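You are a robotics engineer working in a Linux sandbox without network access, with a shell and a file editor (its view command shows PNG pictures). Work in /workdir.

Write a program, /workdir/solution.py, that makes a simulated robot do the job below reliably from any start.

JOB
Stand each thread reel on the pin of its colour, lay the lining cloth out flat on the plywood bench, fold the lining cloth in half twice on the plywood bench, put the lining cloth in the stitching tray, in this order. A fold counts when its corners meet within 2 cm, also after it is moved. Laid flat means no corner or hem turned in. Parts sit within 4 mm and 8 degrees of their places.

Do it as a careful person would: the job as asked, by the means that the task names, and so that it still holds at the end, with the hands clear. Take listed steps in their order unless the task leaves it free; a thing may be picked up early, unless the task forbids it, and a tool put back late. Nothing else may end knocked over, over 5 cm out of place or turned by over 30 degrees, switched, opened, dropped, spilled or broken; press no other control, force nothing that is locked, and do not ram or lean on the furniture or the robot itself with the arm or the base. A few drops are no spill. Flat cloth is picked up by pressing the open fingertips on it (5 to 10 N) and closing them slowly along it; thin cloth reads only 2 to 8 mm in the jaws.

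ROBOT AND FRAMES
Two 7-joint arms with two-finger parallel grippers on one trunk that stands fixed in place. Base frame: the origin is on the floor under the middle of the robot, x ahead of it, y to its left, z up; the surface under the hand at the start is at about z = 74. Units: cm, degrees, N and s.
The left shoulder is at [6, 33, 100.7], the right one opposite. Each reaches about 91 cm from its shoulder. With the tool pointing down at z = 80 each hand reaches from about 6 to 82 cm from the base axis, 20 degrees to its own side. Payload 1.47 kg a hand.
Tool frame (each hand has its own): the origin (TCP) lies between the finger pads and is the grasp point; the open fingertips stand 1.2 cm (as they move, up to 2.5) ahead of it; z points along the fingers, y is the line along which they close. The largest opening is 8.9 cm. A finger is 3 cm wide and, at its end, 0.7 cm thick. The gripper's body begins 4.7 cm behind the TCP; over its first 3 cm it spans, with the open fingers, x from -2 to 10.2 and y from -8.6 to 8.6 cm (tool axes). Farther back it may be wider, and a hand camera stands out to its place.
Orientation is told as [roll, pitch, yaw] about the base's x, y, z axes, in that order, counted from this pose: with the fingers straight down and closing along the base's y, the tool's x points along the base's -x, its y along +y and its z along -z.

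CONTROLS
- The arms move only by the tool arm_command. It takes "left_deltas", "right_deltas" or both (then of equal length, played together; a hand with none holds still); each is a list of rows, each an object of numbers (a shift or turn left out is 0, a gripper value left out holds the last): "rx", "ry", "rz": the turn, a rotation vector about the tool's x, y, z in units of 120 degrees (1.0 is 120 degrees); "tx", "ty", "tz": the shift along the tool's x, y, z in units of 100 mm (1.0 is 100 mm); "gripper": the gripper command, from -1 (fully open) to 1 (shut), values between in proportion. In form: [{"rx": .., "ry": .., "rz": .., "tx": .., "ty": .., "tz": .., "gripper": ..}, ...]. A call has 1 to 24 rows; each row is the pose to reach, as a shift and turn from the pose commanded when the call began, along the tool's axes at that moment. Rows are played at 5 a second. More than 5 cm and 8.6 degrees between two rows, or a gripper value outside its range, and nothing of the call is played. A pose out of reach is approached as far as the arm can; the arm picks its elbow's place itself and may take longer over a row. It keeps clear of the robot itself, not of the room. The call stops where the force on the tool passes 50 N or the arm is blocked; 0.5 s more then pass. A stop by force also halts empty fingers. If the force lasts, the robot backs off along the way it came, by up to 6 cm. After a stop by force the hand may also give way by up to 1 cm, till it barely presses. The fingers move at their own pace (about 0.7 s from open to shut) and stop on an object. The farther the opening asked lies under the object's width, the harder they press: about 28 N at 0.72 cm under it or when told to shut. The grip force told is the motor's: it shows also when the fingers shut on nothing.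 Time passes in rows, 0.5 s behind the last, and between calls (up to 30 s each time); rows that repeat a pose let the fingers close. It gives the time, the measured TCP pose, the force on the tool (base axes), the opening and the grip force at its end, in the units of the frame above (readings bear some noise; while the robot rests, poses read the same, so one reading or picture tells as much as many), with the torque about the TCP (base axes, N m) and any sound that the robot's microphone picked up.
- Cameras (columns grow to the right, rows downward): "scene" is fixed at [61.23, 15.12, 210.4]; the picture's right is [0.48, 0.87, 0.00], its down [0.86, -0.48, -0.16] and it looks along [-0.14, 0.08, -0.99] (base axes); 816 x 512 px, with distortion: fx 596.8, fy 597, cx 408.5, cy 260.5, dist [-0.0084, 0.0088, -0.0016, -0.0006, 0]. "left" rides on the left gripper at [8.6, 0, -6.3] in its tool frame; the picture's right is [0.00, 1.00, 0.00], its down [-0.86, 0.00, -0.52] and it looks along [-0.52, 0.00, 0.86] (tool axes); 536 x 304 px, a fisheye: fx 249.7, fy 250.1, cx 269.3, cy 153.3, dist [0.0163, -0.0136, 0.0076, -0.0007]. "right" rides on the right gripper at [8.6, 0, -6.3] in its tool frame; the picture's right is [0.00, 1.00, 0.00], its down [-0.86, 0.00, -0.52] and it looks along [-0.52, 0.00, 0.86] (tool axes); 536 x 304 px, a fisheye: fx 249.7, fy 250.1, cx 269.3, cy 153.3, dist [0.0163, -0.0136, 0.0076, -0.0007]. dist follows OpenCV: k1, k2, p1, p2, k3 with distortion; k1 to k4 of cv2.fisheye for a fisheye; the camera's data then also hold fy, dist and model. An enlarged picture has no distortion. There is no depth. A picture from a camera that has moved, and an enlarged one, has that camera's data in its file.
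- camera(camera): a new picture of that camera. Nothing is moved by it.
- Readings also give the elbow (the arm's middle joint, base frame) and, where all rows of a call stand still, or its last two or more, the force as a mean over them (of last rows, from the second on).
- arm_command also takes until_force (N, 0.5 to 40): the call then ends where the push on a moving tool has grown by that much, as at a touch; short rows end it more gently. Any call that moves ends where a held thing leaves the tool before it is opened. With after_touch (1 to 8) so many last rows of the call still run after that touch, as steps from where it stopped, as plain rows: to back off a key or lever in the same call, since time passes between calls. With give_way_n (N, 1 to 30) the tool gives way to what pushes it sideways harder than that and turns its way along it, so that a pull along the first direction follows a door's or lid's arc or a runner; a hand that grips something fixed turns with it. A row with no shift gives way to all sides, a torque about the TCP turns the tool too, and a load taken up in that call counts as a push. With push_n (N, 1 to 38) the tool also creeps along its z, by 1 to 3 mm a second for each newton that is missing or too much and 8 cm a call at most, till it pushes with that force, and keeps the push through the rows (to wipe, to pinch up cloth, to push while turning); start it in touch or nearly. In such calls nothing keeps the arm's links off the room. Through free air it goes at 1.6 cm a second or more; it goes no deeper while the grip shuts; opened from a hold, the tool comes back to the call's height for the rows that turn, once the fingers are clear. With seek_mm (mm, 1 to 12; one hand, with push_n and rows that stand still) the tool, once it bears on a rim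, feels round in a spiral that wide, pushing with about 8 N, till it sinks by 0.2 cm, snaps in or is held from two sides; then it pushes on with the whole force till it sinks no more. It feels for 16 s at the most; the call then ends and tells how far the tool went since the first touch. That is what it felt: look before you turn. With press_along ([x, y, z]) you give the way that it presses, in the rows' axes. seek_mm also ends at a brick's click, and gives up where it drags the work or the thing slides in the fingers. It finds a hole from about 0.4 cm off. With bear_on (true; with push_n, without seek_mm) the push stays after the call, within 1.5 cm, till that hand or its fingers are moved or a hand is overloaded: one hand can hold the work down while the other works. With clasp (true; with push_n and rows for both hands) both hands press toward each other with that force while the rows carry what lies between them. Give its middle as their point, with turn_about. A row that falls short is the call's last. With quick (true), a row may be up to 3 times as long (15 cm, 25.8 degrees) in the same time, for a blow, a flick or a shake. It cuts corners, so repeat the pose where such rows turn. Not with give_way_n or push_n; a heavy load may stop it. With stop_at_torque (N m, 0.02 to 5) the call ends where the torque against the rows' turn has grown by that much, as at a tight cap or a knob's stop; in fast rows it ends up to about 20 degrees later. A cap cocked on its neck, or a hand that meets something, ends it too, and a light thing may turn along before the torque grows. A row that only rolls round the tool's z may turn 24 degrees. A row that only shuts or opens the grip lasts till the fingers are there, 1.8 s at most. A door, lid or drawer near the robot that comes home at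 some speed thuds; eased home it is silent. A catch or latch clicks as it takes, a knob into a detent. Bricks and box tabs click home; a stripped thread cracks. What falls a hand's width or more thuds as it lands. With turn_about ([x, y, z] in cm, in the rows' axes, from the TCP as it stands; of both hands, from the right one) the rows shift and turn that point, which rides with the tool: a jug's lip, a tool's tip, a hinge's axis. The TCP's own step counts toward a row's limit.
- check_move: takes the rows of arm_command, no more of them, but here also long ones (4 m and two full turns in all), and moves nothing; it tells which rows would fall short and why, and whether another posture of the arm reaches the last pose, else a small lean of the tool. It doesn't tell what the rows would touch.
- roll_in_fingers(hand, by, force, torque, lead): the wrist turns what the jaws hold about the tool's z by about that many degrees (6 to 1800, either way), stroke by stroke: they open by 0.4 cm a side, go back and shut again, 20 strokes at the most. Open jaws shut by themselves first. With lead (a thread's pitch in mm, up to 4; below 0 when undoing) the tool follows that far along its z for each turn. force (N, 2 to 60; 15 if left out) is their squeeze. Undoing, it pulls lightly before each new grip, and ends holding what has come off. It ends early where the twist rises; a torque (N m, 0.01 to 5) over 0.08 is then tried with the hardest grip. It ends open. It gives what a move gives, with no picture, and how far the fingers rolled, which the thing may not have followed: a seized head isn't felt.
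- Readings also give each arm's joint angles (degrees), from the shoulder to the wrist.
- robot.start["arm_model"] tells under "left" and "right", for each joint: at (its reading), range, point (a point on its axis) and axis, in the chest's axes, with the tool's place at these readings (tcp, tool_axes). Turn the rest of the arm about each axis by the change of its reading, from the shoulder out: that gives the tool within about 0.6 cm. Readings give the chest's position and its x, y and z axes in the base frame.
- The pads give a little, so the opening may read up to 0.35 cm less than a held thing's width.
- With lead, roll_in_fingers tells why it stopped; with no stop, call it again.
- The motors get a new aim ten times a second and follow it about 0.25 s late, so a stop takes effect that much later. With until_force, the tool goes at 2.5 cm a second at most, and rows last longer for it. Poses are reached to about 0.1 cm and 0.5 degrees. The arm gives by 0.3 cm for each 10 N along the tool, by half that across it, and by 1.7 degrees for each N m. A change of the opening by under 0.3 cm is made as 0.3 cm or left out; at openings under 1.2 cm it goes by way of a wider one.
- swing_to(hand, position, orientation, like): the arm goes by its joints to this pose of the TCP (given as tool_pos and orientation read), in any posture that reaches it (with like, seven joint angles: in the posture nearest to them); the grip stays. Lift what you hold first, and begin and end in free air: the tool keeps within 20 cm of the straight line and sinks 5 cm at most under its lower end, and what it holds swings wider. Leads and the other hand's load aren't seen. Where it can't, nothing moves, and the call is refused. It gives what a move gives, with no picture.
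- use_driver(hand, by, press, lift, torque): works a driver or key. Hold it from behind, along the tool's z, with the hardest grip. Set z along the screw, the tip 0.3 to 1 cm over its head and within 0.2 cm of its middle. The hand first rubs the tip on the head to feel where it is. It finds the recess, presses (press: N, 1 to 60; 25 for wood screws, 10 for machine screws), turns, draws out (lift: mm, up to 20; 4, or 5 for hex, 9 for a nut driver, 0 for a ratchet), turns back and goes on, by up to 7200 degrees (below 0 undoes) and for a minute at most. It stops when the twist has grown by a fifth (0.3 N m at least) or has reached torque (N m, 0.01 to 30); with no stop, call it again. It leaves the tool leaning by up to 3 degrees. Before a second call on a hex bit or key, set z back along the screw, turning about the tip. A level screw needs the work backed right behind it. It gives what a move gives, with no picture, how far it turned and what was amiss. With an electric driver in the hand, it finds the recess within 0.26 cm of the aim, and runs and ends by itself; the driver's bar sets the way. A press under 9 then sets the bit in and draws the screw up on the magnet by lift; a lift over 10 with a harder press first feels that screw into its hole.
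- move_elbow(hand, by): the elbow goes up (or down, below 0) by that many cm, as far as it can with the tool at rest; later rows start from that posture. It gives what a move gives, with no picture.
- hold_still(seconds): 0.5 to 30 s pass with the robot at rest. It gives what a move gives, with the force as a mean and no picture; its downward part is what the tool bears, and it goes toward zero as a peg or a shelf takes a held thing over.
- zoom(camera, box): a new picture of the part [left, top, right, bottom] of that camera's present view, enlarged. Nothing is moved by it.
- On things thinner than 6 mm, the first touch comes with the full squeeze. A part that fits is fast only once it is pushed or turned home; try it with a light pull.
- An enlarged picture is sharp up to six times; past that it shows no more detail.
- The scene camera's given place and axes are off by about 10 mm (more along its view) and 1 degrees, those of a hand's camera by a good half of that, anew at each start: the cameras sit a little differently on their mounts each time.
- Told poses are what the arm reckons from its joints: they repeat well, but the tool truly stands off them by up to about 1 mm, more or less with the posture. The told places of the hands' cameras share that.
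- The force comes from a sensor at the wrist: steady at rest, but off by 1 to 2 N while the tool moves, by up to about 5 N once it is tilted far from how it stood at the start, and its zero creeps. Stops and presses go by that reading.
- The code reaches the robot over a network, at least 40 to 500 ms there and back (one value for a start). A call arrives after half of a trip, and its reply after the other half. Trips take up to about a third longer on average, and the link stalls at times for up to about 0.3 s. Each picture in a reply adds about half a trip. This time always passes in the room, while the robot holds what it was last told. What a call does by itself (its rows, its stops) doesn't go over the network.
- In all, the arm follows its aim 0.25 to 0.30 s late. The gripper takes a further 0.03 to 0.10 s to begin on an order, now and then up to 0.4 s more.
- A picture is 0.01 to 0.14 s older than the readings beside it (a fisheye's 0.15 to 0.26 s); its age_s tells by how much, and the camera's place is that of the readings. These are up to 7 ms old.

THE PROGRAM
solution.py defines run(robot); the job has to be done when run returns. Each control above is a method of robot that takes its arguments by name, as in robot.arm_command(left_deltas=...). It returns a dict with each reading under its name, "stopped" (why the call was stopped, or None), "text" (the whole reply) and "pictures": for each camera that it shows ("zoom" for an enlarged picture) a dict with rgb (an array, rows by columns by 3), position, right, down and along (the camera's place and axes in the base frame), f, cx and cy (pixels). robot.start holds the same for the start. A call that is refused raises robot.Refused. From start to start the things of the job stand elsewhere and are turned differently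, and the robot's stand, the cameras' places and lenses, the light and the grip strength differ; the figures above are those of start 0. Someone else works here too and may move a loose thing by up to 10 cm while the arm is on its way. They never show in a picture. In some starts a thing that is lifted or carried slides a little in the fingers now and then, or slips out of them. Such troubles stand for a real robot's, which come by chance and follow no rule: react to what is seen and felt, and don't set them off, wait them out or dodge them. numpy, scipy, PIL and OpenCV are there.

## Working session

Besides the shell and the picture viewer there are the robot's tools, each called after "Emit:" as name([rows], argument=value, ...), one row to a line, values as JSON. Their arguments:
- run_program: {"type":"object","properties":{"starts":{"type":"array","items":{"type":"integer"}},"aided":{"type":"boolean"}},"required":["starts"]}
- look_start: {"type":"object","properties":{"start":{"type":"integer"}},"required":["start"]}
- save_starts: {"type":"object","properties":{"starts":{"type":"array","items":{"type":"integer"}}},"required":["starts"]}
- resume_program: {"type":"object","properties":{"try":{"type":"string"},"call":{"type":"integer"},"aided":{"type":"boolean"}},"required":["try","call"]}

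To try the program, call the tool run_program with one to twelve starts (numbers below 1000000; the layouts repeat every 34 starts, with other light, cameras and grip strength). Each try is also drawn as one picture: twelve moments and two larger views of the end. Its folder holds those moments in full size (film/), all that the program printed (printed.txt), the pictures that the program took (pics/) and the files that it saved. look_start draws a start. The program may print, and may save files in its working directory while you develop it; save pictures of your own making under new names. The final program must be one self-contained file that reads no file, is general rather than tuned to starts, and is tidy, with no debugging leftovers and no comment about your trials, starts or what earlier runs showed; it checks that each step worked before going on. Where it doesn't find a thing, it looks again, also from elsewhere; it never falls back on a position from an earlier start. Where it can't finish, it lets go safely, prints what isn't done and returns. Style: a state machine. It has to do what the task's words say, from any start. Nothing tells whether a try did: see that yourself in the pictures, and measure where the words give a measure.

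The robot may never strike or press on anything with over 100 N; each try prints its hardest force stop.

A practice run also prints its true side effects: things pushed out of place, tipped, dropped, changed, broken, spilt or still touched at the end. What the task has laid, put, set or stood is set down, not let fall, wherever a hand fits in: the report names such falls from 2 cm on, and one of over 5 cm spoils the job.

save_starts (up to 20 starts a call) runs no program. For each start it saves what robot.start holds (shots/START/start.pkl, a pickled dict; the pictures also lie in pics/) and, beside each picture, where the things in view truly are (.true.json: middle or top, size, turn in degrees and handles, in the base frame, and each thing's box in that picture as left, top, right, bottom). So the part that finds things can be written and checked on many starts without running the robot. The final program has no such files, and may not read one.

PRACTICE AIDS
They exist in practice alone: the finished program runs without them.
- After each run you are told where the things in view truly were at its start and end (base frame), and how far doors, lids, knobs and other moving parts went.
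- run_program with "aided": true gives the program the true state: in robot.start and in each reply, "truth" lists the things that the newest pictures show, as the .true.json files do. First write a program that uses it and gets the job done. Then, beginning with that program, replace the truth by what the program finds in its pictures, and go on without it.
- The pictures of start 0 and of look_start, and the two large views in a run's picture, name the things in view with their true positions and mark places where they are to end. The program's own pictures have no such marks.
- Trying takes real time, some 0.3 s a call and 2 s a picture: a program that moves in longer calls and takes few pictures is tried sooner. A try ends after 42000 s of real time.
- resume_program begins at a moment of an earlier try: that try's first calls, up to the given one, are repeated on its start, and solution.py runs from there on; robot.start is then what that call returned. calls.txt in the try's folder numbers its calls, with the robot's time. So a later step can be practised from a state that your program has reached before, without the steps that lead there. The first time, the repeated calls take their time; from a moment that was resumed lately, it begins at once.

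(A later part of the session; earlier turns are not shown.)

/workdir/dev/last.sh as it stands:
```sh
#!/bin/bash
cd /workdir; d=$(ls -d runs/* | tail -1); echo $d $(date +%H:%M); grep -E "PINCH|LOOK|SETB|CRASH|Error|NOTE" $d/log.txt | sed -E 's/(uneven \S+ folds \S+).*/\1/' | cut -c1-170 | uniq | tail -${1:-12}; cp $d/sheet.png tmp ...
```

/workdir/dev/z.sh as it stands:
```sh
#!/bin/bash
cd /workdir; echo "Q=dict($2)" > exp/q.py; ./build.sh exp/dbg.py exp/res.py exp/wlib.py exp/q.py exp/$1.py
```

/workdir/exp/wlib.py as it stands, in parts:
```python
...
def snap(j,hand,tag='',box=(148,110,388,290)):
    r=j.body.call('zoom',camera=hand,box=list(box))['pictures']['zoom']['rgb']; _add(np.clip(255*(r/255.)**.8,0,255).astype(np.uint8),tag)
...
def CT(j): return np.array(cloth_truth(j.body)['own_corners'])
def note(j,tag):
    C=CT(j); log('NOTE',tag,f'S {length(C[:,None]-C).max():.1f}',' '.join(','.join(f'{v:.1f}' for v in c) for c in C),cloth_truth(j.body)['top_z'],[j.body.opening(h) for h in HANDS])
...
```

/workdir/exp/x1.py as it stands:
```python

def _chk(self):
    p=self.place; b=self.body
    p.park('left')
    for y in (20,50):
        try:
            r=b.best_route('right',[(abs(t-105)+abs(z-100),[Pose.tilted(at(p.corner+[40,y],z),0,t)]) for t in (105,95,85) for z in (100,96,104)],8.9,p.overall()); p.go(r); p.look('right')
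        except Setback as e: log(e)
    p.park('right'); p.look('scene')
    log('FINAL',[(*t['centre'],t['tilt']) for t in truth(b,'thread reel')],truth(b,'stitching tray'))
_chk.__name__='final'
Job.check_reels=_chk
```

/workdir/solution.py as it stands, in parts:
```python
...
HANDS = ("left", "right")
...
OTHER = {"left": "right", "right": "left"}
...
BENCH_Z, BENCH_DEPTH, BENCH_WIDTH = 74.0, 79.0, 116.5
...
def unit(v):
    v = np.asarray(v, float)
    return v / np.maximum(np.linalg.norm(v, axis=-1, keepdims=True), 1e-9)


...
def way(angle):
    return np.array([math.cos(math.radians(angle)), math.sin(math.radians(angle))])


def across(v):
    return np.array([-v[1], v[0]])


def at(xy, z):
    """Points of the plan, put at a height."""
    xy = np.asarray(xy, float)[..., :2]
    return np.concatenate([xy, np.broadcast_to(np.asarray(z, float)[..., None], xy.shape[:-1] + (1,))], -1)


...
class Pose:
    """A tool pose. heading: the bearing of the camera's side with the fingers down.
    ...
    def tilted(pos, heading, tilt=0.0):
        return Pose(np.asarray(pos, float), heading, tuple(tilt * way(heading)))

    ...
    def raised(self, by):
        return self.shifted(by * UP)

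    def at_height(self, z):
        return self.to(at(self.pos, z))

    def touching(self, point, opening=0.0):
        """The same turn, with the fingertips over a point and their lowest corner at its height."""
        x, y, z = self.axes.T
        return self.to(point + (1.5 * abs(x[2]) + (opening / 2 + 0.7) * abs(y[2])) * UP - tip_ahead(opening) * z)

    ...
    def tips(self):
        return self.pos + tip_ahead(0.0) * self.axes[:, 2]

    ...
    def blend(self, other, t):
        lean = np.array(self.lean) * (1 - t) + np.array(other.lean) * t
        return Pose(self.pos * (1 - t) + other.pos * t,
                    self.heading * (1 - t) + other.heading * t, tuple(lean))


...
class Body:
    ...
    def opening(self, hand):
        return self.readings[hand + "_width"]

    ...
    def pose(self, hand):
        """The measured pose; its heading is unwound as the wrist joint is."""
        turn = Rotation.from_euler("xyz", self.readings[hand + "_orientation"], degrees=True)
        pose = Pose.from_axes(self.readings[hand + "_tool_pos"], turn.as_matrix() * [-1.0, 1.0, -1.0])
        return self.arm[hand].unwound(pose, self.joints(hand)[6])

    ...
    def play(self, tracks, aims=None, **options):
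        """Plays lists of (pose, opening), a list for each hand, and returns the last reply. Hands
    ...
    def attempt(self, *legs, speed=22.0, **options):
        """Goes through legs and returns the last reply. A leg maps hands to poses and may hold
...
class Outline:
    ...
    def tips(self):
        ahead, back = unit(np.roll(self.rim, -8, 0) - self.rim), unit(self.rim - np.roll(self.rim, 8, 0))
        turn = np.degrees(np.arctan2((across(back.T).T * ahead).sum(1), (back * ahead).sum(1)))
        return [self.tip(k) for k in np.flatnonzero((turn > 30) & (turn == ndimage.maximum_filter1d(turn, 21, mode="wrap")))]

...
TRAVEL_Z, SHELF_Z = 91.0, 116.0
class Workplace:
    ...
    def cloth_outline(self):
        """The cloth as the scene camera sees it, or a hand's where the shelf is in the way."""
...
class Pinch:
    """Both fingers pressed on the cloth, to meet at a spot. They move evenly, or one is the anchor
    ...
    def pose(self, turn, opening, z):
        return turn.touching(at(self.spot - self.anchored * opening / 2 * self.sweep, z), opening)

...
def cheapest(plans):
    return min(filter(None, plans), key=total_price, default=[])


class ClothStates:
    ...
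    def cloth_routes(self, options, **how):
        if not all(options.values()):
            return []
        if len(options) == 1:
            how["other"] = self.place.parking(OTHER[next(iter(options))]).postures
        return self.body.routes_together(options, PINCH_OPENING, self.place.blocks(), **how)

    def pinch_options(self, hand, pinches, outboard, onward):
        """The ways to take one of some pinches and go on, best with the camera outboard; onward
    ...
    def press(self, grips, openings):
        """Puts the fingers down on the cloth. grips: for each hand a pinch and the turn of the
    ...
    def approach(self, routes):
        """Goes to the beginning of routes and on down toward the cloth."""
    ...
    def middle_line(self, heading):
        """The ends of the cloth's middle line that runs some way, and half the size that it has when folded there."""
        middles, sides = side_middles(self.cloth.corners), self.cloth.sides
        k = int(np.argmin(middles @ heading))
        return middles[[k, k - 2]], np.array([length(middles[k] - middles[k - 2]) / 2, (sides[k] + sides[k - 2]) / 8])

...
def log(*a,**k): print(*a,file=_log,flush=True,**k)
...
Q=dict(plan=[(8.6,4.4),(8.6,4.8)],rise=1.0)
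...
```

View /workdir/tmp/a.png

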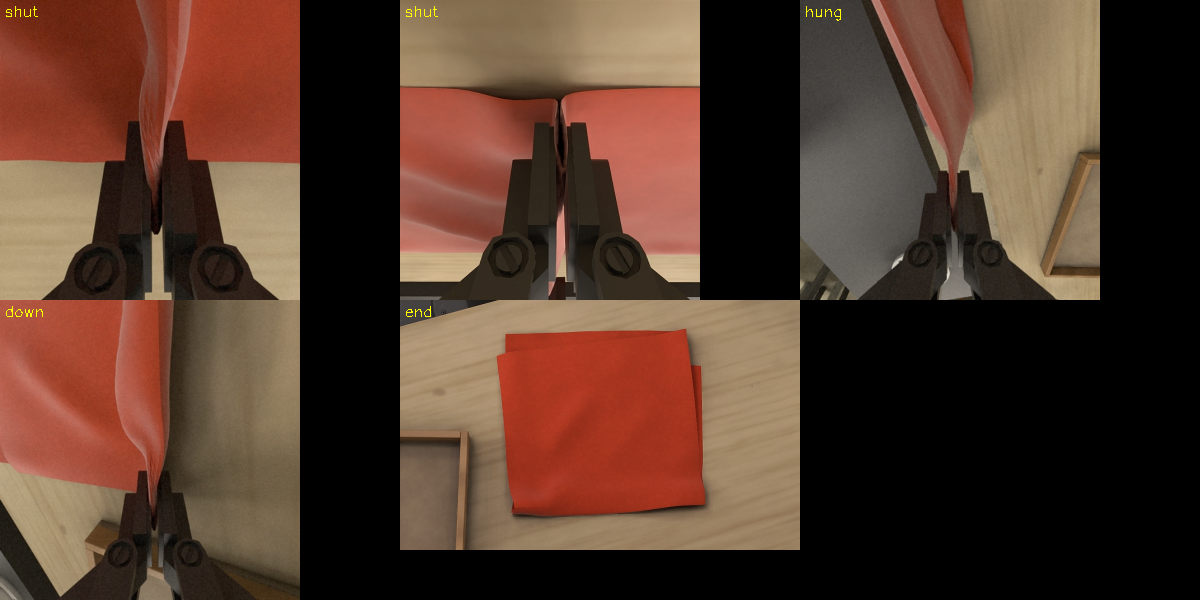

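```bash
cd /workdir; cat > exp/plib.py <<'E'
CELL=37.1/26
def pinch_trial(j,name,k,plan,finish,force=10.,inset=1.5,pics=False):
    b=j.body; p=j.place; j.cloth=p.cloth_outline()
    ends,half=j.middle_line(j.crease); line=unit(ends[1]-ends[0]); sw=across(line); ends=ends+k*CELL*sw
    pinches=[Pinch(ends[0]+inset*line,sw,plan[0][0],force,most_tilt=7),Pinch(ends[1]-2.*line,sw,plan[0][0],force,most_tilt=28)]
    plans=[]
    for pair in(pinches,pinches[::-1]):
        o={}
        for h,q in zip(HANDS,pair):
            def onward(q,t):
                if q is pinches[0] and finish[0] in('neck','neckp'):
                    if way(t.heading)@line<0: return
                    n=Pose.tilted(t.pos,t.heading,finish[1]); yield 0.,[n.touching(at(q.spot-1.5*line,74.5),4.),n.touching(at(q.spot-1.5*line,82.),4.)]
                else: yield 0.,[t.touching(at(q.spot,75.)),t.touching(at(q.spot,82.))]
            o[h]=j.pinch_options(h,[q],line,onward)
        plans.append(j.cloth_routes(o))
    R=cheapest(plans)
    if not R: log('NOTE no route',name); return False
    hem=[r.hand for r in R if r.note[0] is pinches[0]][0]
    j.approach(R); grips={r.hand:r.note for r in R}; C0=CT(j)
    s0=(C0[:,:2]-ends[0])@sw; order=np.argsort(s0); mid=C0[:,:2].mean(0)@sw+k*CELL*(1)
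    def measure(tag):
        C=CT(j); d=((C[:,:2]-C0[:,:2])@sw)[order]; at_=b.pose(hem).tips[:2]@sw-mid
        a=[d[0]-at_,d[1]-at_,-(d[2]-at_),-(d[3]-at_)]
        return f"{tag} [{a[0]:.1f} {a[1]:.1f} | {a[2]:.1f} {a[3]:.1f}] hand{at_:+.2f} w {b.opening(hem):.2f}/{b.opening(OTHER[hem]):.2f}"
    out=[]
    aims,heights=j.press(grips,dict.fromkeys(grips,plan[0][0])); tracks={}
    def go(stepsof,check=True):
        nonlocal aims
        tracks={h:stepsof(h,*grips[h]) for h in grips}; r=b.play(tracks,aims); aims={h:t[-1][0] for h,t in tracks.items()}
        if r['stopped']:
            log('NOTE stop',r['stopped'][:70]); aims={h:b.pose(h) for h in grips}; return False
        return True
    def row(q,t,o,z): return q.pose(t,o,z),o
    for n,(op,to) in enumerate(plan):
        def steps(h,q,t):
            z=heights[h]; s=[]
            if n: was=plan[n-1][1]; s=[(was,BENCH_Z+.3),(was+.5,BENCH_Z+.9),(op,BENCH_Z+1.1),(op,BENCH_Z+1.1),(op,BENCH_Z+.4),(op,z)]
            s+=[(o,z) for o in(op,*np.linspace(op,to,max(4,round(1.5+1.5*(op-to)))),to)]
            return [row(q,t,*x) for x in s]
        go(steps)
        for h,(q,t) in list(grips.items()):
            off=(b.pose(h).tips[:2]-q.spot)@q.sweep; grips[h]=(replace(q,spot=q.spot+off*q.sweep),t)
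    out.append(measure('ruck')); to=plan[-1][1]
    if pics: snap(j,hem,name+' ruck',(168,130,368,280))
    def closing(frm,z,n=6): return [*[(o,z) for o in np.linspace(frm,0,n)],(0,z),(0,z)]
    if finish[0]=='rise':
        if not go(lambda h,q,t:[row(q,t,*x) for x in[(to,BENCH_Z+.2),*closing(to,BENCH_Z+finish[1])[1:]]]): go(lambda h,q,t:[row(q,t,*x) for x in closing(to,BENCH_Z+finish[1])])
    elif finish[0]=='press':
        go(lambda h,q,t:[row(q,t,*x) for x in[*[(o,heights[h]) for o in np.linspace(to,.5,6)],(0,BENCH_Z+.2),(0,BENCH_Z+.3),(0,BENCH_Z+.3)]])
    else:
        _,tilt,depth=finish; q,t=grips[hem]; n=Pose.tilted(t.pos,t.heading,tilt); c=math.cos(math.radians(tilt))
        q2=replace(q,spot=q.spot+(depth-1.5*c-inset)*line)
        def steps(h,q,t):
            if h!=hem: return [row(q,t,to,heights[h])]*11
            return [row(q,t,to,BENCH_Z+.3),row(q,t,to+.8,BENCH_Z+.9)]+[(q.pose(t,to+.8,BENCH_Z+.9).blend(q2.pose(n,to+.8,BENCH_Z+.9),s).raised(.6*math.sin(math.pi*s)),to+.8) for s in np.linspace(0,1,9)[1:]]+[row(q2,n,to+.8,BENCH_Z+.4)]
        if not go(steps): go(lambda h,q,t:steps(h,q,t)[1:])
        keep=grips[hem]; grips[hem]=(q2,n)
        if pics: snap(j,hem,name+' tilted',(168,130,368,280))
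        go(lambda h,q,t:[row(q,t,*x) for x in(closing(to+.8,BENCH_Z+.35,8) if h==hem else [*[(o,heights[h]) for o in np.linspace(to,.5,7)],(0,BENCH_Z+.2),(0,BENCH_Z+.3),(0,BENCH_Z+.3)])])
    out.append(measure('shut'))
    if pics: snap(j,hem,name+' shut',(168,130,368,280))
    b.attempt({**{h:b.pose(h).raised(5.) for h in grips},'wait':.4},speed=8.); out.append(measure('lift'))
    if pics: snap(j,hem,name+' lift',(168,130,368,280))
    log('NOTE',name,k,*out)
    b.attempt({h:b.pose(h).raised(-4.) for h in grips},speed=8.)
    if finish[0]=='neck':
        grips[hem]=keep; b.attempt({'open':{hem:4.}},{hem:keep[0].pose(keep[1],4.,75.)})
    flatten(j,grips,2+(len(plan)>2))
    return True
def flatten(j,grips,count):
    b=j.body; first={h:min(max(b.opening(h),0.),4.) if b.opening(h)>2 else 0. for h in grips}
    aims,heights=j.press(grips,first)
    for n in range(count+1):
        tracks={}
        for h,(q,t) in grips.items():
            z=heights[h]; o0=3.6 if n else max(first[h],1.3)
            s=[(8.6,BENCH_Z+.8),(o0,BENCH_Z+1.),(o0,BENCH_Z+1.),(o0,BENCH_Z+.3),(o0,z)] if n else []
            s+=[(o,z) for o in np.linspace(o0,8.6,6)]+[(8.6,z)]
            if n==count: s+=[(8.6,y) for y in(z+1,z+4,z+8,z+12)]
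            tracks[h]=[(q.pose(t,o,y),o) for o,y in s]
        r=b.play(tracks,aims); aims={h:(b.pose(h) if r['stopped'] else t[-1][0]) for h,t in tracks.items()}
    b.attempt({h:b.pose(h).at_height(TRAVEL_Z) for h in grips})
E
cat > exp/w3.py <<'E'
def experiment(name,j):
    j.folds=1; j.crease=way(0.)
    for t in Q['trials']: pinch_trial(j,*t,pics=True); note(j,'after')
E
sed -i 's#exp/wlib.py#exp/wlib.py exp/plib.py#' dev/z.sh; sed -i 's/cut -c1-170/cut -c1-230/' dev/last.sh
dev/z.sh w3 "trials=[('V1',0,[(8.6,4.6),(7.,2.8)],('rise',.8)),('V2',4,[(8.6,4.6),(7.,2.8)],('press',)),('V3',-4,[(8.6,4.4),(8.6,4.4),(6.6,4.4)],('neck',45.,1.5))]"; python -m py_compile solution.py
```

```text
(no output)
```

Emit:
resume_program(try="035_start54", call=214, aided=true)

```text
start 54: the program ran to its end; ended at 663 s after 85 calls; force stops 0; side effects: none; picture: runs/062_start54/film.png
truly, at the start (base frame, cm): stitching tray middle [53.5, -31.5, 76.7], turned -107.0 degrees; thread reel middle [48.2, 25.4, 76.8], turned 66.0 degrees; thread reel middle [65.4, 40.9, 76.8], turned 28.0 degrees; thread reel middle [46.1, 39.0, 77.7], turned -103.0 degrees; thread reel middle [52.1, 37.6, 77.7], turned -103.0 degrees; thread reel middle [55.7, 26.3, 76.8], turned 60.0 degrees; lining cloth middle [50.4, 6.6, 76.1], its own corners [[56.4, 12.8, 74.1], [61.0, 2.3, 74.1], [47.2, -4.9, 74.1], [38.3, 17.3, 74.1]], 28% lying open; plywood bench top [64.5, 0.7, 74.0], turned -90.0 degrees; stitching tray top [50.1, -30.4, 74.5], turned -107.0 degrees; reel board middle [46.1, 39.0, 74.4], turned -103.0 degrees
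truly, at the end (base frame, cm): stitching tray middle [53.5, -31.5, 76.7], turned -107.0 degrees; thread reel middle [55.7, 44.8, 76.8], turned 81.0 degrees; thread reel middle [65.4, 40.9, 76.8], turned 28.0 degrees; thread reel middle [46.1, 39.0, 77.7], turned -103.0 degrees; thread reel middle [52.1, 37.6, 77.7], turned -103.0 degrees; thread reel middle [51.9, 49.4, 76.8], turned 87.0 degrees; lining cloth middle [48.9, 10.0, 75.1], its own corners [[38.8, 23.0, 74.1], [42.7, -4.0, 74.1], [43.0, -4.9, 74.2], [39.5, 24.4, 74.1]], 32% lying open; plywood bench top [64.5, 0.7, 74.0], turned -90.0 degrees; stitching tray top [50.1, -30.4, 74.5], turned -107.0 degrees; reel board middle [46.1, 39.0, 74.4], turned -103.0 degrees
```

```bash
cd /workdir; dev/last.sh 18
```

```text
runs/062_start54 07:27
NOTE V1 0 ruck [4.0 4.0 | 4.2 4.0] hand-0.28 w 2.56/2.62 shut [4.0 4.0 | 5.7 4.1] hand-0.24 w 0.38/0.29 lift [6.1 6.1 | 7.9 6.1] hand-0.24 w 0.32/0.29
NOTE after S 33.7 38.0,27.3,74.1 38.3,-6.2,74.1 38.5,-6.4,74.1 37.6,26.4,74.1 77.7 [8.58, 8.61]
NOTE V2 4 ruck [0.2 -0.1 | 4.1 4.2] hand+0.89 w 2.62/2.59 shut [1.8 1.5 | 5.2 4.3] hand+0.91 w 0.32/0.38 lift [3.2 2.8 | 7.7 6.7] hand+0.82 w 0.32/0.38
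NOTE after S 32.4 38.8,23.2,74.1 39.8,-6.5,74.1 39.8,-6.5,74.2 40.0,25.9,74.1 78.4 [8.58, 8.58]
NOTE V3 -4 ruck [4.0 3.8 | 2.1 2.9] hand+2.00 w 4.22/4.29 shut [1.7 0.5 | 2.2 3.1] hand+2.03 w 0.16/0.38 lift [5.1 4.7 | 2.2 3.6] hand+2.03 w 0.16/0.38
NOTE after S 29.5 38.8,23.0,74.1 42.7,-4.0,74.1 43.0,-4.9,74.2 39.5,24.4,74.1 78.8 [3.65, 3.55]
```

View /workdir/tmp/a.png

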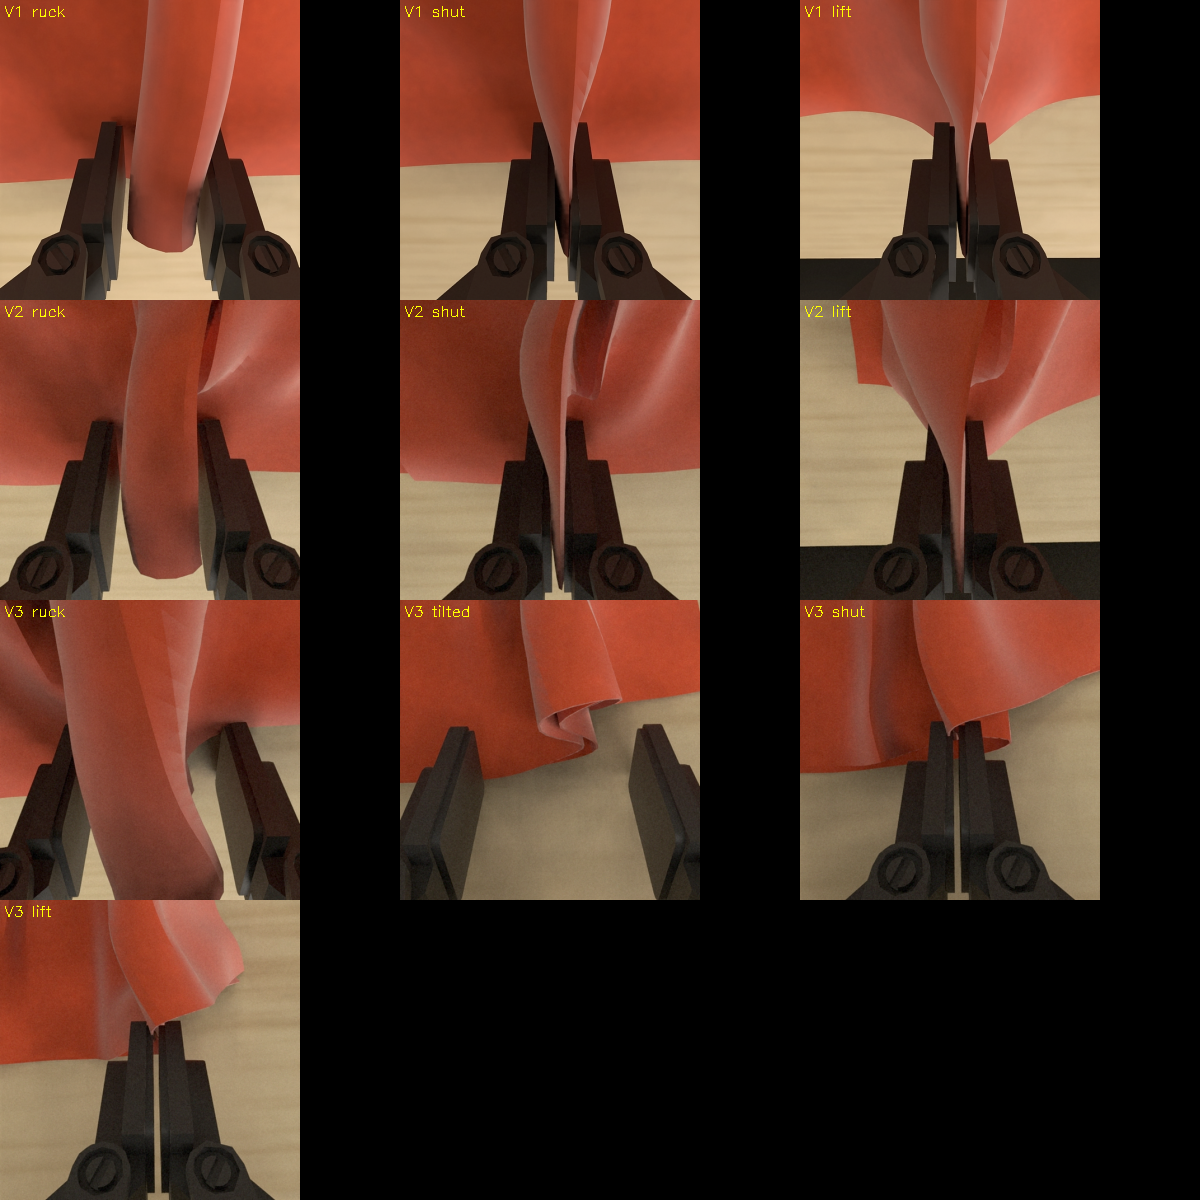

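```bash
cd /workdir; ls -la old; ls runs | sed 's/_start.*//' | uniq -c | tr '\n' ' '; for f in exp/e1.py exp/e2.py exp/e3.py exp/x1.py exp/x2.py exp/x3.py exp/y1.py; do echo "== $f $(wc -l <$f)"; grep -nE "^def |\"\"\"|#" $f | head -14 | cut -c1-170; done
```

```text
total 56
drwxr-xr-x 14 agent agent 4096 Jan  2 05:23 .
drwxr-xr-x 12 agent agent 4096 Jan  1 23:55 ..
drwxr-xr-x  2 agent agent 4096 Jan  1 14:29 exp1
drwxr-xr-x  2 agent agent 4096 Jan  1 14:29 src1
drwxr-xr-x  2 agent agent 4096 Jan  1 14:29 src_008
drwxr-xr-x  2 agent agent 4096 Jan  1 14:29 src_010
drwxr-xr-x  2 agent agent 4096 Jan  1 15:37 src_014
drwxr-xr-x  2 agent agent 4096 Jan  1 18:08 src_015
drwxr-xr-x  2 agent agent 4096 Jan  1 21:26 src_016
drwxr-xr-x  2 agent agent 4096 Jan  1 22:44 src_032
drwxr-xr-x  2 agent agent 4096 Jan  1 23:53 src_033
drwxr-xr-x  2 agent agent 4096 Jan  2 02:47 src_036
drwxr-xr-x  2 agent agent 4096 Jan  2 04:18 src_054
drwxr-xr-x  2 agent agent 4096 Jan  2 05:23 src_055
      1 003       3 004       6 005      12 006      12 007      12 008      12 009      12 010      12 011       1 012       1 013      12 014      12 015      12 016       1 017       1 018       1 019       1 020       1 021       1 022       1 023       1 024       1 025       1 026       1 027       1 028       1 029       1 030       1 031      12 032      12 033      12 034      12 035       1 036       1 037       1 038       1 039       1 040       1 041       1 042       1 043       1 044       1 045       1 046       1 047       1 048       1 049       1 050       1 051       1 052       1 053       1 054      12 055      12 056       1 057       1 058       1 059       1 060       1 061       1 062 == exp/e1.py 33
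1:def run(robot):
== exp/e2.py 31
1:def pinch(b,h,p,hd,op,n=5,F=7,slide=np.zeros(2)):
10:def run(robot):
== exp/e3.py 98
3:def pinch(b,specs,push):
4:    # specs: hand -> (edge point, inward dir, heading, inner, outer, end)
20:def corners(b): return np.array(cloth_truth(b)['own_corners'])[:,:2]
21:def head(b,h,p,d,pref):
23:def take_edge(b,ks,V):
33:def take_heap(b,ks):
40:def away(b): b.move({'left':Pose.tilted([42,28,98],-20),'right':Pose.tilted([40,-32,98],0)},quick=True,speed=40)
41:def run(robot):
== exp/x1.py 12
2:def _chk(self):
== exp/x2.py 76
5:def CT(self): return np.array(cloth_truth(self.body)['own_corners'])
6:def turn_over(self,ia,ib,ga,gb,P):
54:def draw():
57:def _fold(self):
== exp/x3.py 18
4:def draw():
12:def _look2(self):
== exp/y1.py 47
3:def over_routes(self,corners,k):
25:def snap(j,hands=HANDS):
27:def spread(j):
29:def over(j,pics=True):
45:def experiment(name,j):
```

```bash
cd /workdir; cat exp/x2.py | cut -c1-240; echo; cat exp/y1.py | cut -c1-240; grep -n "def \|\"\"\"" old/src_015/h_cloth.py | sed -n 20,70p | cut -c1-200
```

```text
LIMIT[:]=[3000,1500]
_rng=np.random.default_rng()
_tr=open('trials.jsonl','w')
def CT(self): return np.array(cloth_truth(self.body)['own_corners'])
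def turn_over(self,ia,ib,ga,gb,P):
    global PINCH_OPENING,LETTING_OPENING
    b=self.body; C=CT(self); rec={'P':P,'before':C[[ia,ib]].tolist()}
    PINCH_OPENING=P['depth']+1.5; LETTING_OPENING=P['open']
    def letting_go(hand,spot,heading,lean,ahead,z=0):
        z=74+P['z']
        down=b.arm[hand].reaching(at(spot,z),heading,lean)
        opened=down.touching(at(spot+P['anchor']*LETTING_OPENING/2*ahead,z),LETTING_OPENING)
        st=opened.shifted((P['stroke']*(P['depth']-.3+(1-P['anchor'])*LETTING_OPENING/2))*ahead)
        return [down,opened,st,st.at_height(TRAVEL_Z)]
    self.letting_go=letting_go
    try:
        options={}
        for hand,i,j,g,g2 in(('left',ia,ib,ga,gb),('right',ib,ia,gb,ga)):
            al=unit(C[j,:2]-C[i,:2]); inw=across(al)*np.sign(across(al)@(g-C[i,:2]))
            c=C[i,:2]-inw*min(1.5,max(0,C[i,2]-74.2)**2/4)
            pinch=Pinch(c,al,inw,1,P['inset'],P['depth'])
            al2=unit(g2-g); goal=Pinch(g,al2,-across(al2)*np.sign(across(al2)@inw),1,P['inset'],P['depth'])
            o=self.pinch_options(hand,pinch,lambda *grip:[(5*abs(l-P['lean']),self.fold_poses(hand,*grip,goal,l),goal,l) for l in(0,18,35,-18)])
            options[hand]=[x for x in o if not x[2][0].skew]
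        routes=self.cloth_routes(options)
        if not routes: raise Setback('no route')
        if any(np.abs(b.joints(r.hand)-r.postures[0]).max()>40 for r in routes):
            for h in HANDS:
                if b.pose(h).pos[2]<90: b.move({h:b.pose(h).at_height(91)})
            self.approach(routes)
        else: b.move({**{r.hand:r.keys[1].raised(4) for r in routes},'open':dict.fromkeys(HANDS,PINCH_OPENING)})
        self.pinch({r.hand:r.note[:2] for r in routes})
        R={r.hand:r for r in routes}
        rec.update(w=[b.opening(h) for h in HANDS],held=(CT(self)[[ia,ib]]-[b.pose(h).tips for h in HANDS]).tolist())
        if len(self.holding)<2:
            b.move({'open':dict.fromkeys(HANDS,4.),'wait':.4},{h:b.pose(h).raised(3) for h in HANDS}); self.holding=[]
            return None
        def sl(h,k): return R[h].keys[k].shifted(P['slack']*R[h].note[0].along)
        b.move(*[{h:sl(h,k) for h in HANDS} for k in(2,3,4)],{**{h:R[h].keys[5] for h in HANDS},'speed':5.},speed=16.)
        rec.update(w2=[b.opening(h) for h in HANDS],down=(CT(self)[[ia,ib]]-[b.pose(h).tips for h in HANDS]).tolist(),
            lean=[float(np.array(b.pose(h).lean)@R[h].note[2].inward) for h in HANDS])
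        self.holding=[]
        b.move({**{h:R[h].keys[6] for h in HANDS},'open':dict.fromkeys(HANDS,LETTING_OPENING),'speed':4.,'wait':.2},
               {**{h:R[h].keys[7] for h in HANDS},'speed':6.},{h:R[h].keys[7].raised(4) for h in HANDS})
        C=CT(self); E=[]
        for h,i in zip(HANDS,(ia,ib)):
            g=R[h].note[2]; d=C[i,:2]-g.corner; E.append([-d@g.inward,d@g.along,C[i,2]-74.1])
        rec['err']=E
        return np.array(E)
    finally:
        del self.letting_go; PINCH_OPENING,LETTING_OPENING=5.5,4.5
        rec['n']=_n[0]; _tr.write(_json.dumps(rec)+'\n'); _tr.flush()
def draw():
    c=lambda *a:float(_rng.choice(a))
    return dict(depth=c(1.8,2.4,3.,4.),inset=c(1.3,2.),lean=c(0,35),stroke=c(0,1,1),z=c(.35,.8),slack=c(0,1.),open=c(2.,4.),anchor=c(1,-1))
def _fold(self):
    b=self.body; b.call('hold_still',seconds=.5); self.place.look('scene')
    C=CT(self)[:,:2]; o=np.argsort(C[:,0]); near=sorted(o[:2],key=lambda i:-C[i,1]); far=sorted(o[2:],key=lambda i:-C[i,1])
    W=37.0 if length(C[near[0]]-C[near[1]])<39.5 else 42.9
    u=unit(C[far].mean(0)-C[near].mean(0)); v=across(u)*W/2; m0=C[near].mean(0)+2*u; L=length(C[far].mean(0)-m0)
    g=m0+(52-L)*u
    for _ in range(3):
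        if turn_over(self,*far,g+v,g-v,draw()) is not None: break
    out=True; miss=0
    while miss<3:
        g=m0+u*35*out
        E=turn_over(self,*near,g+v,g-v,draw())
        if E is None: miss+=1; continue
        out=not out; miss=0
        if length(E[:,:2]).max()>4.5: break
    for h in HANDS: b.withdraw(h,TRAVEL_Z,self.place.blocks())
    return self.look_at_cloth
_fold.__name__='fold_cloth'
Job.fold_cloth=_fold
Job.folds_seen=lambda self: 0 if self.cloth.area>1480 and self.cloth.unevenness<2.2 else None


Q=dict(d=4.4,out=1.5,step=0.17,force=20.,inset=(2.2,2.2),beyond=-3.7,lean=0.0,high=11.,zrel=0.6,wrel=2.2)
def over_routes(self,corners,k):
    p,q=[corners[k],corners[k-3]],[corners[k-1],corners[k-2]]
    along=unit(p[1]-p[0]); inward=across(along); plans=[]
    for hands in (HANDS,HANDS[::-1]):
        options={}
        for hand,a,b,s,inset in zip(hands,p,q,(1,-1),Q['inset']):
            spot=a+s*inset*along+Q['d']*inward
            goal=b+s*inset*unit(q[1]-q[0])+Q['beyond']*inward
            def onward(pinch,turn,hand=hand,goal=goal):
                arm=self.body.arm[hand]; run=goal-pinch.spot; L=length(run); u=unit(run); H=Q['high']
                for tilt in (0,12,-12,24,-24):
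                    end=turn.leaning(tilt*way(turn.heading)).leaning(-Q['lean']*u)
                    mid=turn.blend(end,.5)
                    yield abs(tilt),[turn.touching(at(pinch.spot+.5*u,BENCH_Z+2.5)),
                        arm.reaching(at(pinch.spot+.8*H*u,BENCH_Z+H),mid.heading,mid.lean),
                        arm.reaching(at(goal-1.4*H*u,BENCH_Z+H),mid.heading,mid.lean),
                        end.touching(at(goal-2.5*u,BENCH_Z+2.2)),end.touching(at(goal,BENCH_Z+Q['zrel'])),
                        end.touching(at(goal,BENCH_Z+Q['zrel']),Q['wrel']).at_height(TRAVEL_Z)]
            pinch=Pinch(spot,inward,Q['d']+Q['out'],Q['force'],step=Q['step'])
            options[hand]=self.pinch_options(hand,[pinch],-s*along,onward,0)
        plans.append(self.cloth_routes(options))
    return min(filter(None,plans),key=total_price,default=[])
def snap(j,hands=HANDS):
    for h in hands: j.body.call('zoom',camera=h,box=[148,70,388,304])
def spread(j):
    c=CT(j); return max(length(a-b) for a in c for b in c)
def over(j,pics=True):
    c=j.cloth.corners; sides=j.cloth.sides; k0=int(np.argmin(sides[:2]+sides[2:]))
    plans=[over_routes(j,c,k) for k in (k0,k0+2)]
    routes=min(filter(None,plans),key=total_price); body=j.body
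    j.approach(routes); grips={r.hand:r.note for r in routes}
    j.pinch(grips)
    if pics: snap(j)
    up,hi1,hi2,low,down,clear=({r.hand:r.keys[k] for r in routes} for k in range(2,8))
    body.move({**up,'speed':6.},hi1,hi2,low,{**down,'speed':5.},speed=12.)
    if pics: snap(j)
    body.move({'open':dict.fromkeys(HANDS,Q['wrel']),'wait':.4},{**{h:p.raised(4.) for h,p in down.items()},'speed':5.})
    if pics: snap(j)
    body.move(clear); j.holding={}
    j.cloth=j.place.cloth_outline(); o=j.cloth
    log('RESULT',f'spread {spread(j):.1f} area {o.area:.0f} sides {o.sides} uneven {o.unevenness:.1f}',CT(j).tolist())
    print('RESULT',f'spread {spread(j):.1f} area {o.area:.0f} sides {o.sides} uneven {o.unevenness:.1f}',CT(j).tolist())
def experiment(name,j):
    j.cloth=j.place.cloth_outline(); log('corners',j.cloth.corners.tolist(),CT(j).tolist())
    over(j)
113:    def pinch(self, grips):
114:        """Presses the open fingers on the cloth, shuts them along the bench and eases off."""
125:    def note_holds(self):
128:    def stroke(self, grips):
129:        """Presses the fingers on the cloth, opens them along the bench and takes them up."""
139:    def let_cloth_go(self, grips, iron):
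140:        """Opens the fingers just over the bench, perhaps irons out the ridge that they held, and takes them up."""
141:        def leg(opening, z, **more):
152:    def places_to_lay(self, width, front=28.0):
153:        """Frames for the cloth's near edge on the bare bench, the best first."""
171:    def lift_routes(self, tips):
172:        """Routes on which hands take tips of the cloth and hold it up between them, ready to be stretched."""
187:            def onward(pinch, turn, arm=self.body.arm[hand], swing=swing * (width > 0), midway=midway, end=end):
201:    def lays_away(self, routes):
202:        """Whether the cloth is to be trailed away from the robot. That keeps its upper side up, or
203:        turns it over if what is turned in could not be stroked out from above."""
210:    def lift_choices(self):
211:        """Yields lists of ways to take the cloth, the best first: by two tips, or else by one."""
221:    def lift_cloth(self):
222:        """Takes the cloth by what look like the ends of an edge, holds it up and stretches it."""
247:    def lay_routes(self, frame, width, away, drag):
248:        """Routes to trail the hanging cloth out in a frame, toward the robot or away from it."""
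265:    def lay_cloth(self):
266:        """Lowers the hanging cloth while drawing it along, so that it trails out on the bench."""
289:    def strokes(self):
290:        """The strokes toward the places where the cloth is shortest of its whole outline."""
307:    def smooth_cloth(self):
308:        """Strokes out what is turned in: one finger holds the cloth while the other moves toward the edge."""
311:            def onward(pinch, turn):
323:    def trailing(self, hand, spot, back, turn, hang, drag, lean, z):
324:        """The poses to lower a hanging fold to a spot so that it trails out behind, and to leave it."""
331:    def fold_routes(self, crease, hang, folds, swing, frame):
332:        """Routes for both hands to lift the cloth by the ends of a crease, swing it and lay it down in a frame."""
342:                def onward(pinch, turn, hand=hand, spot=spot):
352:    def plan_fold(self, corners, folds):
353:        """The price and the routes of the best next fold."""
374:    def put_fold_down(self, routes):
383:    def fold_cloth(self):
406:    def carry_poses(self, hand, pinch, turn, inward, span):
407:        """Yields costs and poses to lay the folded cloth, held at the middle of a side, in the tray."""
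424:    def carry_route(self, corners, closed):
425:        """The best route for a hand to take the folded cloth by the middle of its last fold."""
434:    def carry_cloth(self):
444:    def recover_cloth(self):
445:        """After a setback: a hanging cloth is laid down, a low one let go; then hands up and another look."""
```

```bash
cd /workdir; for d in 012 013 017 018 019 020 021 022 023 024 025 026 027 028 029 030 031 036 037 038 039 040 041 042 043 044 045 046 047 048 049 050 051 052 053 054; do f=$(ls -d runs/${d}_*); echo "$f: $(grep -E 'NOTE|RESULT|LOOK|FOLD' $f/log.txt | tail -2 | cut -c1-130 | tr '\n' '|')"; done
```

```text
runs/012_start10: 
runs/013_start10: 
runs/017_start20: 
runs/018_start20: 
runs/019_start20: 
runs/020_start20: 
runs/021_start20: RESULT spread 24.3 area 428 sides [20.93 20.22 22.13 19.2 ] uneven 1.1 [[55.0, -12.8, 75.0], [55.3, -9.6, 74.5], [55.6, -9.9, 74.1|
runs/022_start20: RESULT spread 1.9 area 415 sides [21.82 18.74 21.97 18.84] uneven 0.8 [[56.1, 28.4, 74.2], [55.5, 29.2, 74.2], [56.0, 28.1, 75.7],|
runs/023_start20: 
runs/024_start13: RESULT spread 4.2 area 414 sides [21.61 18.84 21.88 18.87] uneven 0.7 [[56.0, 34.2, 74.3], [54.9, 34.4, 74.3], [52.3, 32.4, 74.9],|
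runs/025_start20: 
runs/026_start20: 
runs/027_start20: 
runs/028_start20: 
runs/029_start20: FOLDED spread 2.6 area 406 sides [21.59 18.62 21.62 18.64] uneven 0.5 [[1.0, 0.3, 0.5], [-1.5, 0.2, 0.6], [-0.6, -0.8, 1.5], [1.1,|
runs/030_start20: FOLDED spread 1.1 area 413 sides [21.68 19.01 21.56 18.78] uneven 0.5 [[-0.0, -0.1, 0.2], [-0.1, 0.5, 0.3], [-0.0, -0.1, 1.1], [0.|
runs/031_start13: FOLDED spread 0.7 area 410 sides [21.53 19.22 21.45 18.56] uneven 0.5 [[0.0, 0.4, 0.2], [0.2, 0.2, 0.2], [-0.3, -0.2, 0.3], [0.1, |
runs/036_start54:   LOOK #2 area 825 sides [37.82 21.76 37.4  21.73] uneven 0.3 folds 1 stuck 0 (0.51, [[37.5, 29.1, 74.1], [37.3, -8.7, 74.1], [37.|  LOOK #26 area 397 sides [22.09 14.48 21.95 21.21] uneven 2.1 folds None stuck 1 (0.25, [[37.6, 29.0, 74.1], [44.1, 20.0, 74.3], |
runs/037_start54:   LOOK #2 area 825 sides [37.82 21.77 37.41 21.72] uneven 0.3 folds 1 stuck 0 (0.51, [[37.5, 29.1, 74.1], [37.3, -8.7, 74.1], [37.|  LOOK #4 area 825 sides [37.82 21.76 37.41 21.73] uneven 0.3 folds 1 stuck 0 (0.51, [[37.5, 29.1, 74.1], [37.3, -8.7, 74.1], [37.|
runs/038_start54:   LOOK #2 area 825 sides [37.82 21.77 37.41 21.72] uneven 0.3 folds 1 stuck 0 (0.51, [[37.5, 29.1, 74.1], [37.3, -8.7, 74.1], [37.|  LOOK #22 area 407 sides [21.94 17.36 21.63 19.64] uneven 0.6 folds 2 stuck 0 (0.26, [[37.6, 28.3, 74.1], [49.6, 11.6, 77.4], [37|
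runs/039_start54:   LOOK #2 area 825 sides [37.82 21.77 37.41 21.72] uneven 0.3 folds 1 stuck 0 (0.51, [[37.5, 29.1, 74.1], [37.3, -8.7, 74.1], [37.|
runs/040_start54: NOTE {'ostep': 0.08, 'oforce': 25.0}|    for h in grips: log('NOTE',h,np.round(grips[h][1].lean),*o[h],sep=' | ')|
runs/041_start54: NOTE | left | [-7. -0.] | w5.76 F22 in38% | w3.01 F20 in34% | w1.15 F17 in154% | w0.19 F0 in439%|NOTE z [78.6 79. ]|
runs/042_start54:   LOOK #26 area 393 sides [16.07 22.37 21.97 21.89] uneven 5.0 folds None stuck 1 (0.25, [[36.9, 27.9, 74.1], [50.4, 7.3, 74.6], [|NOTE F2 S 24.6 36.9,27.9,74.1 50.4,7.3,74.6 37.6,23.3,74.4 36.6,27.1,74.1|
runs/043_start54:   LOOK #17 area 414 sides [21.83 18.02 21.83 19.48] uneven 0.3 folds 2 stuck 0 (0.27, [[37.5, 28.6, 74.1], [49.3, 13.0, 75.2], [37|NOTE F2 S 19.6 37.5,28.6,74.1 49.3,13.0,75.2 37.7,28.7,75.3 37.4,28.1,74.1|
runs/044_start54:   LOOK #21 area 406 sides [18.46 22.13 18.41 21.42] uneven 1.0 folds 2 stuck 0 (0.26, [[37.0, 28.2, 74.1], [52.9, 11.5, 76.9], [37|NOTE F2 S 23.4 37.0,28.2,74.1 52.9,11.5,76.9 37.5,29.1,76.3 36.9,27.8,74.1|
runs/045_start54:   LOOK #27 area 416 sides [22.47 22.42 21.54 17.45] uneven 4.7 folds None stuck 1 (0.26, [[37.1, 28.1, 74.1], [52.0, 7.9, 74.1], [|NOTE F2 S 25.1 37.1,28.1,74.1 52.0,7.9,74.1 37.8,28.1,76.5 37.0,27.7,74.1|
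runs/046_start54:   LOOK #24 area 413 sides [18.96 22.19 18.56 21.39] uneven 0.8 folds 2 stuck 0 (0.26, [[36.9, 28.1, 74.1], [47.0, 14.9, 75.4], [38|NOTE F2 S 17.0 36.9,28.1,74.1 47.0,14.9,75.4 38.0,29.3,75.8 36.8,27.6,74.1|
runs/047_start54: NOTE F14.0 o6.0 i1.2 w 0.29 dy [-2.2 -0.2 -0.3 -3. ] up dy [-3.9 -0.4 -0.5 -5.3] dx [-1.9  0.   0.  -0.8]|NOTE after [[-2.3, -2.3], [0.0, -0.4], [0.1, -0.7], [-1.0, -1.8]]|
runs/048_start54:   LOOK #2 area 825 sides [37.82 21.77 37.41 21.72] uneven 0.3 folds 1 stuck 0 (0.51, [[37.5, 29.1, 74.1], [37.3, -8.7, 74.1], [37.|NOTE start S 37.9 37.5,29.1,74.1 37.3,-8.7,74.1 37.4,-8.8,74.1 37.4,28.7,74.1|
runs/049_start54:   LOOK #21 area 422 sides [21.75 18.57 21.44 20.16] uneven 1.0 folds 2 stuck 0 (0.27, [[39.1, 17.4, 74.2], [39.6, 17.4, 74.1], [37|NOTE F2 S 3.1 39.1,17.4,74.2 39.6,17.4,74.1 37.7,15.0,74.1 37.9,15.5,74.1|
runs/050_start54: NOTE|(30.0, 1.2, 0, 1.4)|w6.1 F9 t6.0 b4.5|w4.3 F15 t6.5 b4.3|w2.8 F22 t6.5 b4.3|w1.2 F27 t6.4 b4.3|w8.3 F8 t3.6 b1.1|    log('NOTE',(f,ins,tilt,rows),*o,sep='|'); b.move({h:b.pose(h).raised(3.5) for h in ps})|
runs/051_start54: NOTE z-1.0 w6.9 F20 t1.5 b1.4 75.6 504.9 6.9|NOTE z-1.0 w6.1 F19 t2.1 b2.1 76.1 506.3 5.7|
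runs/052_start54: NOTE z0.2 w0.3 F3 t8.4 b5.5 77.5 514.0 right w0.35 F3 tip0.30 left w0.35 F0 tip0.35|NOTE up [-4.7   5.1   6.2  -6.71]|
runs/053_start54:   LOOK #21 area 414 sides [21.47 18.63 21.92 19.13] uneven 0.3 folds 2 stuck 0 (0.27, [[39.4, 17.5, 74.2], [39.9, 17.4, 74.1], [39|NOTE F2 S 1.4 39.4,17.5,74.2 39.9,17.4,74.1 39.0,16.3,74.1 39.3,16.8,74.3|
runs/054_start54:   LOOK #20 area 400 sides [19.45 22.24 17.3  21.13] uneven 0.8 folds 3 stuck 0 (0.25, [[42.6, -30.6, 74.7], [42.9, -30.3, 74.7], [|NOTE D S 1.2 [[-0.3, 0.0], [-0.3, 0.4], [0.6, -0.4], [0.0, -0.1]] [74.7 74.7 74.7 74.9] [ 42.8 -30.8]|
```

```bash
cd /workdir; cat exp/y9.py | cut -c1-220 | head -70; python dev/folds.py 056 2>/dev/null | head -40 | cut -c1-200
```

```text
F=dict(d=5.8,out=1.5,step=0.17,force=20.,short=.7,lean=30.,high=10.,zrel=.7,wrel=4.)
def mid_routes(self,corners,k,hand):
    middles=(np.roll(corners,-1,0)+corners)/2; inward=across(unit(corners[k-3]-corners[k])); far=across(unit(corners[k-2]-corners[k-1]))
    goal=middles[k-2]-(F['d']-F['short'])*far; swing=wrap(bearing(far)-bearing(inward))
    def onward(pinch,turn):
        u=unit(goal-pinch.spot); H=F['high']; end=turn.turned(-swing*-1,turn.pos).leaning(-F['lean']*u); mid=turn.blend(end,.5)
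        keys=[turn.touching(at(pinch.spot+.5*u,BENCH_Z+2.5)),mid.touching(at(pinch.spot+.8*H*u,BENCH_Z+H)),end.touching(at(goal-1.2*H*u,BENCH_Z+H)),
              end.touching(at(goal-2.*u,BENCH_Z+3.)),end.touching(at(goal,BENCH_Z+F['zrel'])),end.touching(at(goal,BENCH_Z+F['zrel']),F['wrel'])]
        yield 0.,keys+[keys[-1].at_height(TRAVEL_Z)]
    return self.cloth_routes({hand:self.pinch_options(hand,[Pinch(middles[k]+F['d']*inward,inward,F['d']+F['out'],F['force'],step=F['step'])],np.array([1.,0]),onward)})
def mid_fold(j,**kw):
    F.update(kw); c=j.cloth.corners; sides=j.cloth.sides; k0=int(np.argmin(sides[:2]+sides[2:])); body=j.body
    k=min((k0,k0+2),key=lambda k:c[k,1]+c[k-3,1]); C0=CT(j)
    route,=min(filter(None,[mid_routes(j,c,k,h) for h in HANDS]),key=total_price); hand=route.hand
    j.approach([route]); j.pinch({hand:route.note}); snap(j,[hand]); out('pinched',hand,body.opening(hand),(CT(j)-C0).round(1).tolist())
    L=[{hand:k} for k in route.keys[2:]]
    def see(name): body.call('camera',camera=hand); out(name,body.opening(hand),rel(j))
    body.move({**L[0],'speed':6.},*L[1:3],speed=12.); see('high')
    body.move(L[3],{**L[4],'speed':5.},speed=10.); see('down')
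    a,b=route.keys[6:8]
    body.check(body.play({hand:[(a.blend(b,t),F['wrel']*t) for t in (*np.linspace(.3,1,4),1,1)]})); see('open')
    body.move({hand:b.raised(5.),'speed':5.},L[6]); j.holding={}
    o=j.cloth=j.place.cloth_outline()
    out('FOLDED',f'spread {spread(j):.1f} area {o.area:.0f} sides {o.sides} uneven {o.unevenness:.1f}',rel(j))
def experiment(name,j):
    j.cloth=j.place.cloth_outline(); out(CT(j).tolist())
    mid_fold(j,d=4.4,lean=0.,wrel=3.)
1 F1#159 w0.18 w0.18 d-0/35 813 u0.4 S0.7 | F2#174 r in89 l0 w1.44 l in89 l16 w0.33 799 u0.4 S37.3 | F2#190 r in88 l0 w1.37 l in88 l16 w0.33 786 u0.5 S37.1 | F2#207 r in87 l7 w0.33 l in87 l16 w0.44 d-
2 F1#404 w0.18 w0.18 d-0/29 809 u0.7 S1.3 | F2#421 r in88 l0 w1.48 l in88 l16 w0.33 783 u1.4 S37.2
4 F1#117 w0.19 w0.19 d8/29 821 u0.5 S0.9 | F2#132 r in98 l7 w1.47 l in98 l7 w1.31 788 u1.2 S36.8 | F1#265 w0.19 w0.19 d8/26 798 u0.9 S0.8 | F2#283 r in97 l7 w0.58 l in97 l16 w0.29 d-93/29 421 u3.2 S5.
6 F1#126 w0.2 w0.2 d-0/33 808 u0.5 S0.5 | F2#143 r in89 l7 w0.44 l in89 l7 w0.31 d-91/25 412 u2.9 S5.7 | F1#327 w0.2 w0.2 d-0/31 812 u0.5 S0.6 | F2#345 r in90 l7 w0.31 l in90 l7 w0.68 d-80/29 404 u1.1
7 F1#175 w0.21 w0.21 d-0/33 808 u0.8 S0.4 | F2#191 r in90 l0 w1.15 l in90 l16 w0.28 713 u1.5 S39.4 | F1#430 w0.21 w0.21 d-0/33 808 u0.8 S1.0
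8 F1#152 w0.24 w0.21 d-0/27 815 u0.5 S0.4 | F2#169 r in89 l0 w0.27 l in89 l16 w0.33 d-91/26 428 u1.0 S4.4 | D#184 r in178 l0 w0.39 320 u1.2 S3.4
9 F1#117 w0.2 w0.2 d-0/27 808 u0.7 S0.5 | F2#134 r in90 l16 w0.29 l in90 l7 w0.33 d-90/29 401 u0.9 S2.4 | D#148 r in-173 l0 w0.53 347 u1.1 S6.8 | F1#264 w0.2 w0.24 d-0/27 791 u1.2 S1.3 | F2#281 r in91
10 F1#139 w0.19 w0.19 d-0/35 816 u0.5 S0.2 | F2#157 r in91 l16 w0.31 l in91 l7 w0.28 d-16/23 452 u3.8 S10.3 | F1#308 w0.19 w0.19 d-0/35 825 u1.3 S2.1
11 F1#153 w0.19 w0.19 d-0/25 802 u1.0 S0.6 | F2#170 r in90 l7 w0.31 l in90 l16 w0.48 d-80/29 408 u3.0 S5.5 | F1#367 w0.19 w0.19 d-0/35 793 u0.9 S2.6
12 F1#158 w0.21 w0.21 d-0/29 812 u0.4 S0.7 | F2#175 r in90 l0 w0.28 l in90 l16 w0.32 d-24/22 416 u1.2 S2.4 | F1#299 w0.21 w0.21 d-0/29 820 u1.7 S2.2
13 F1#122 w0.2 w0.2 d-0/25 807 u0.5 S0.8 | F2#139 r in90 l16 w0.24 l in90 l7 w0.35 d-90/28 395 u2.9 S4.5 | F1#353 w0.2 w0.2 d-0/29 809 u0.8 S1.6
```

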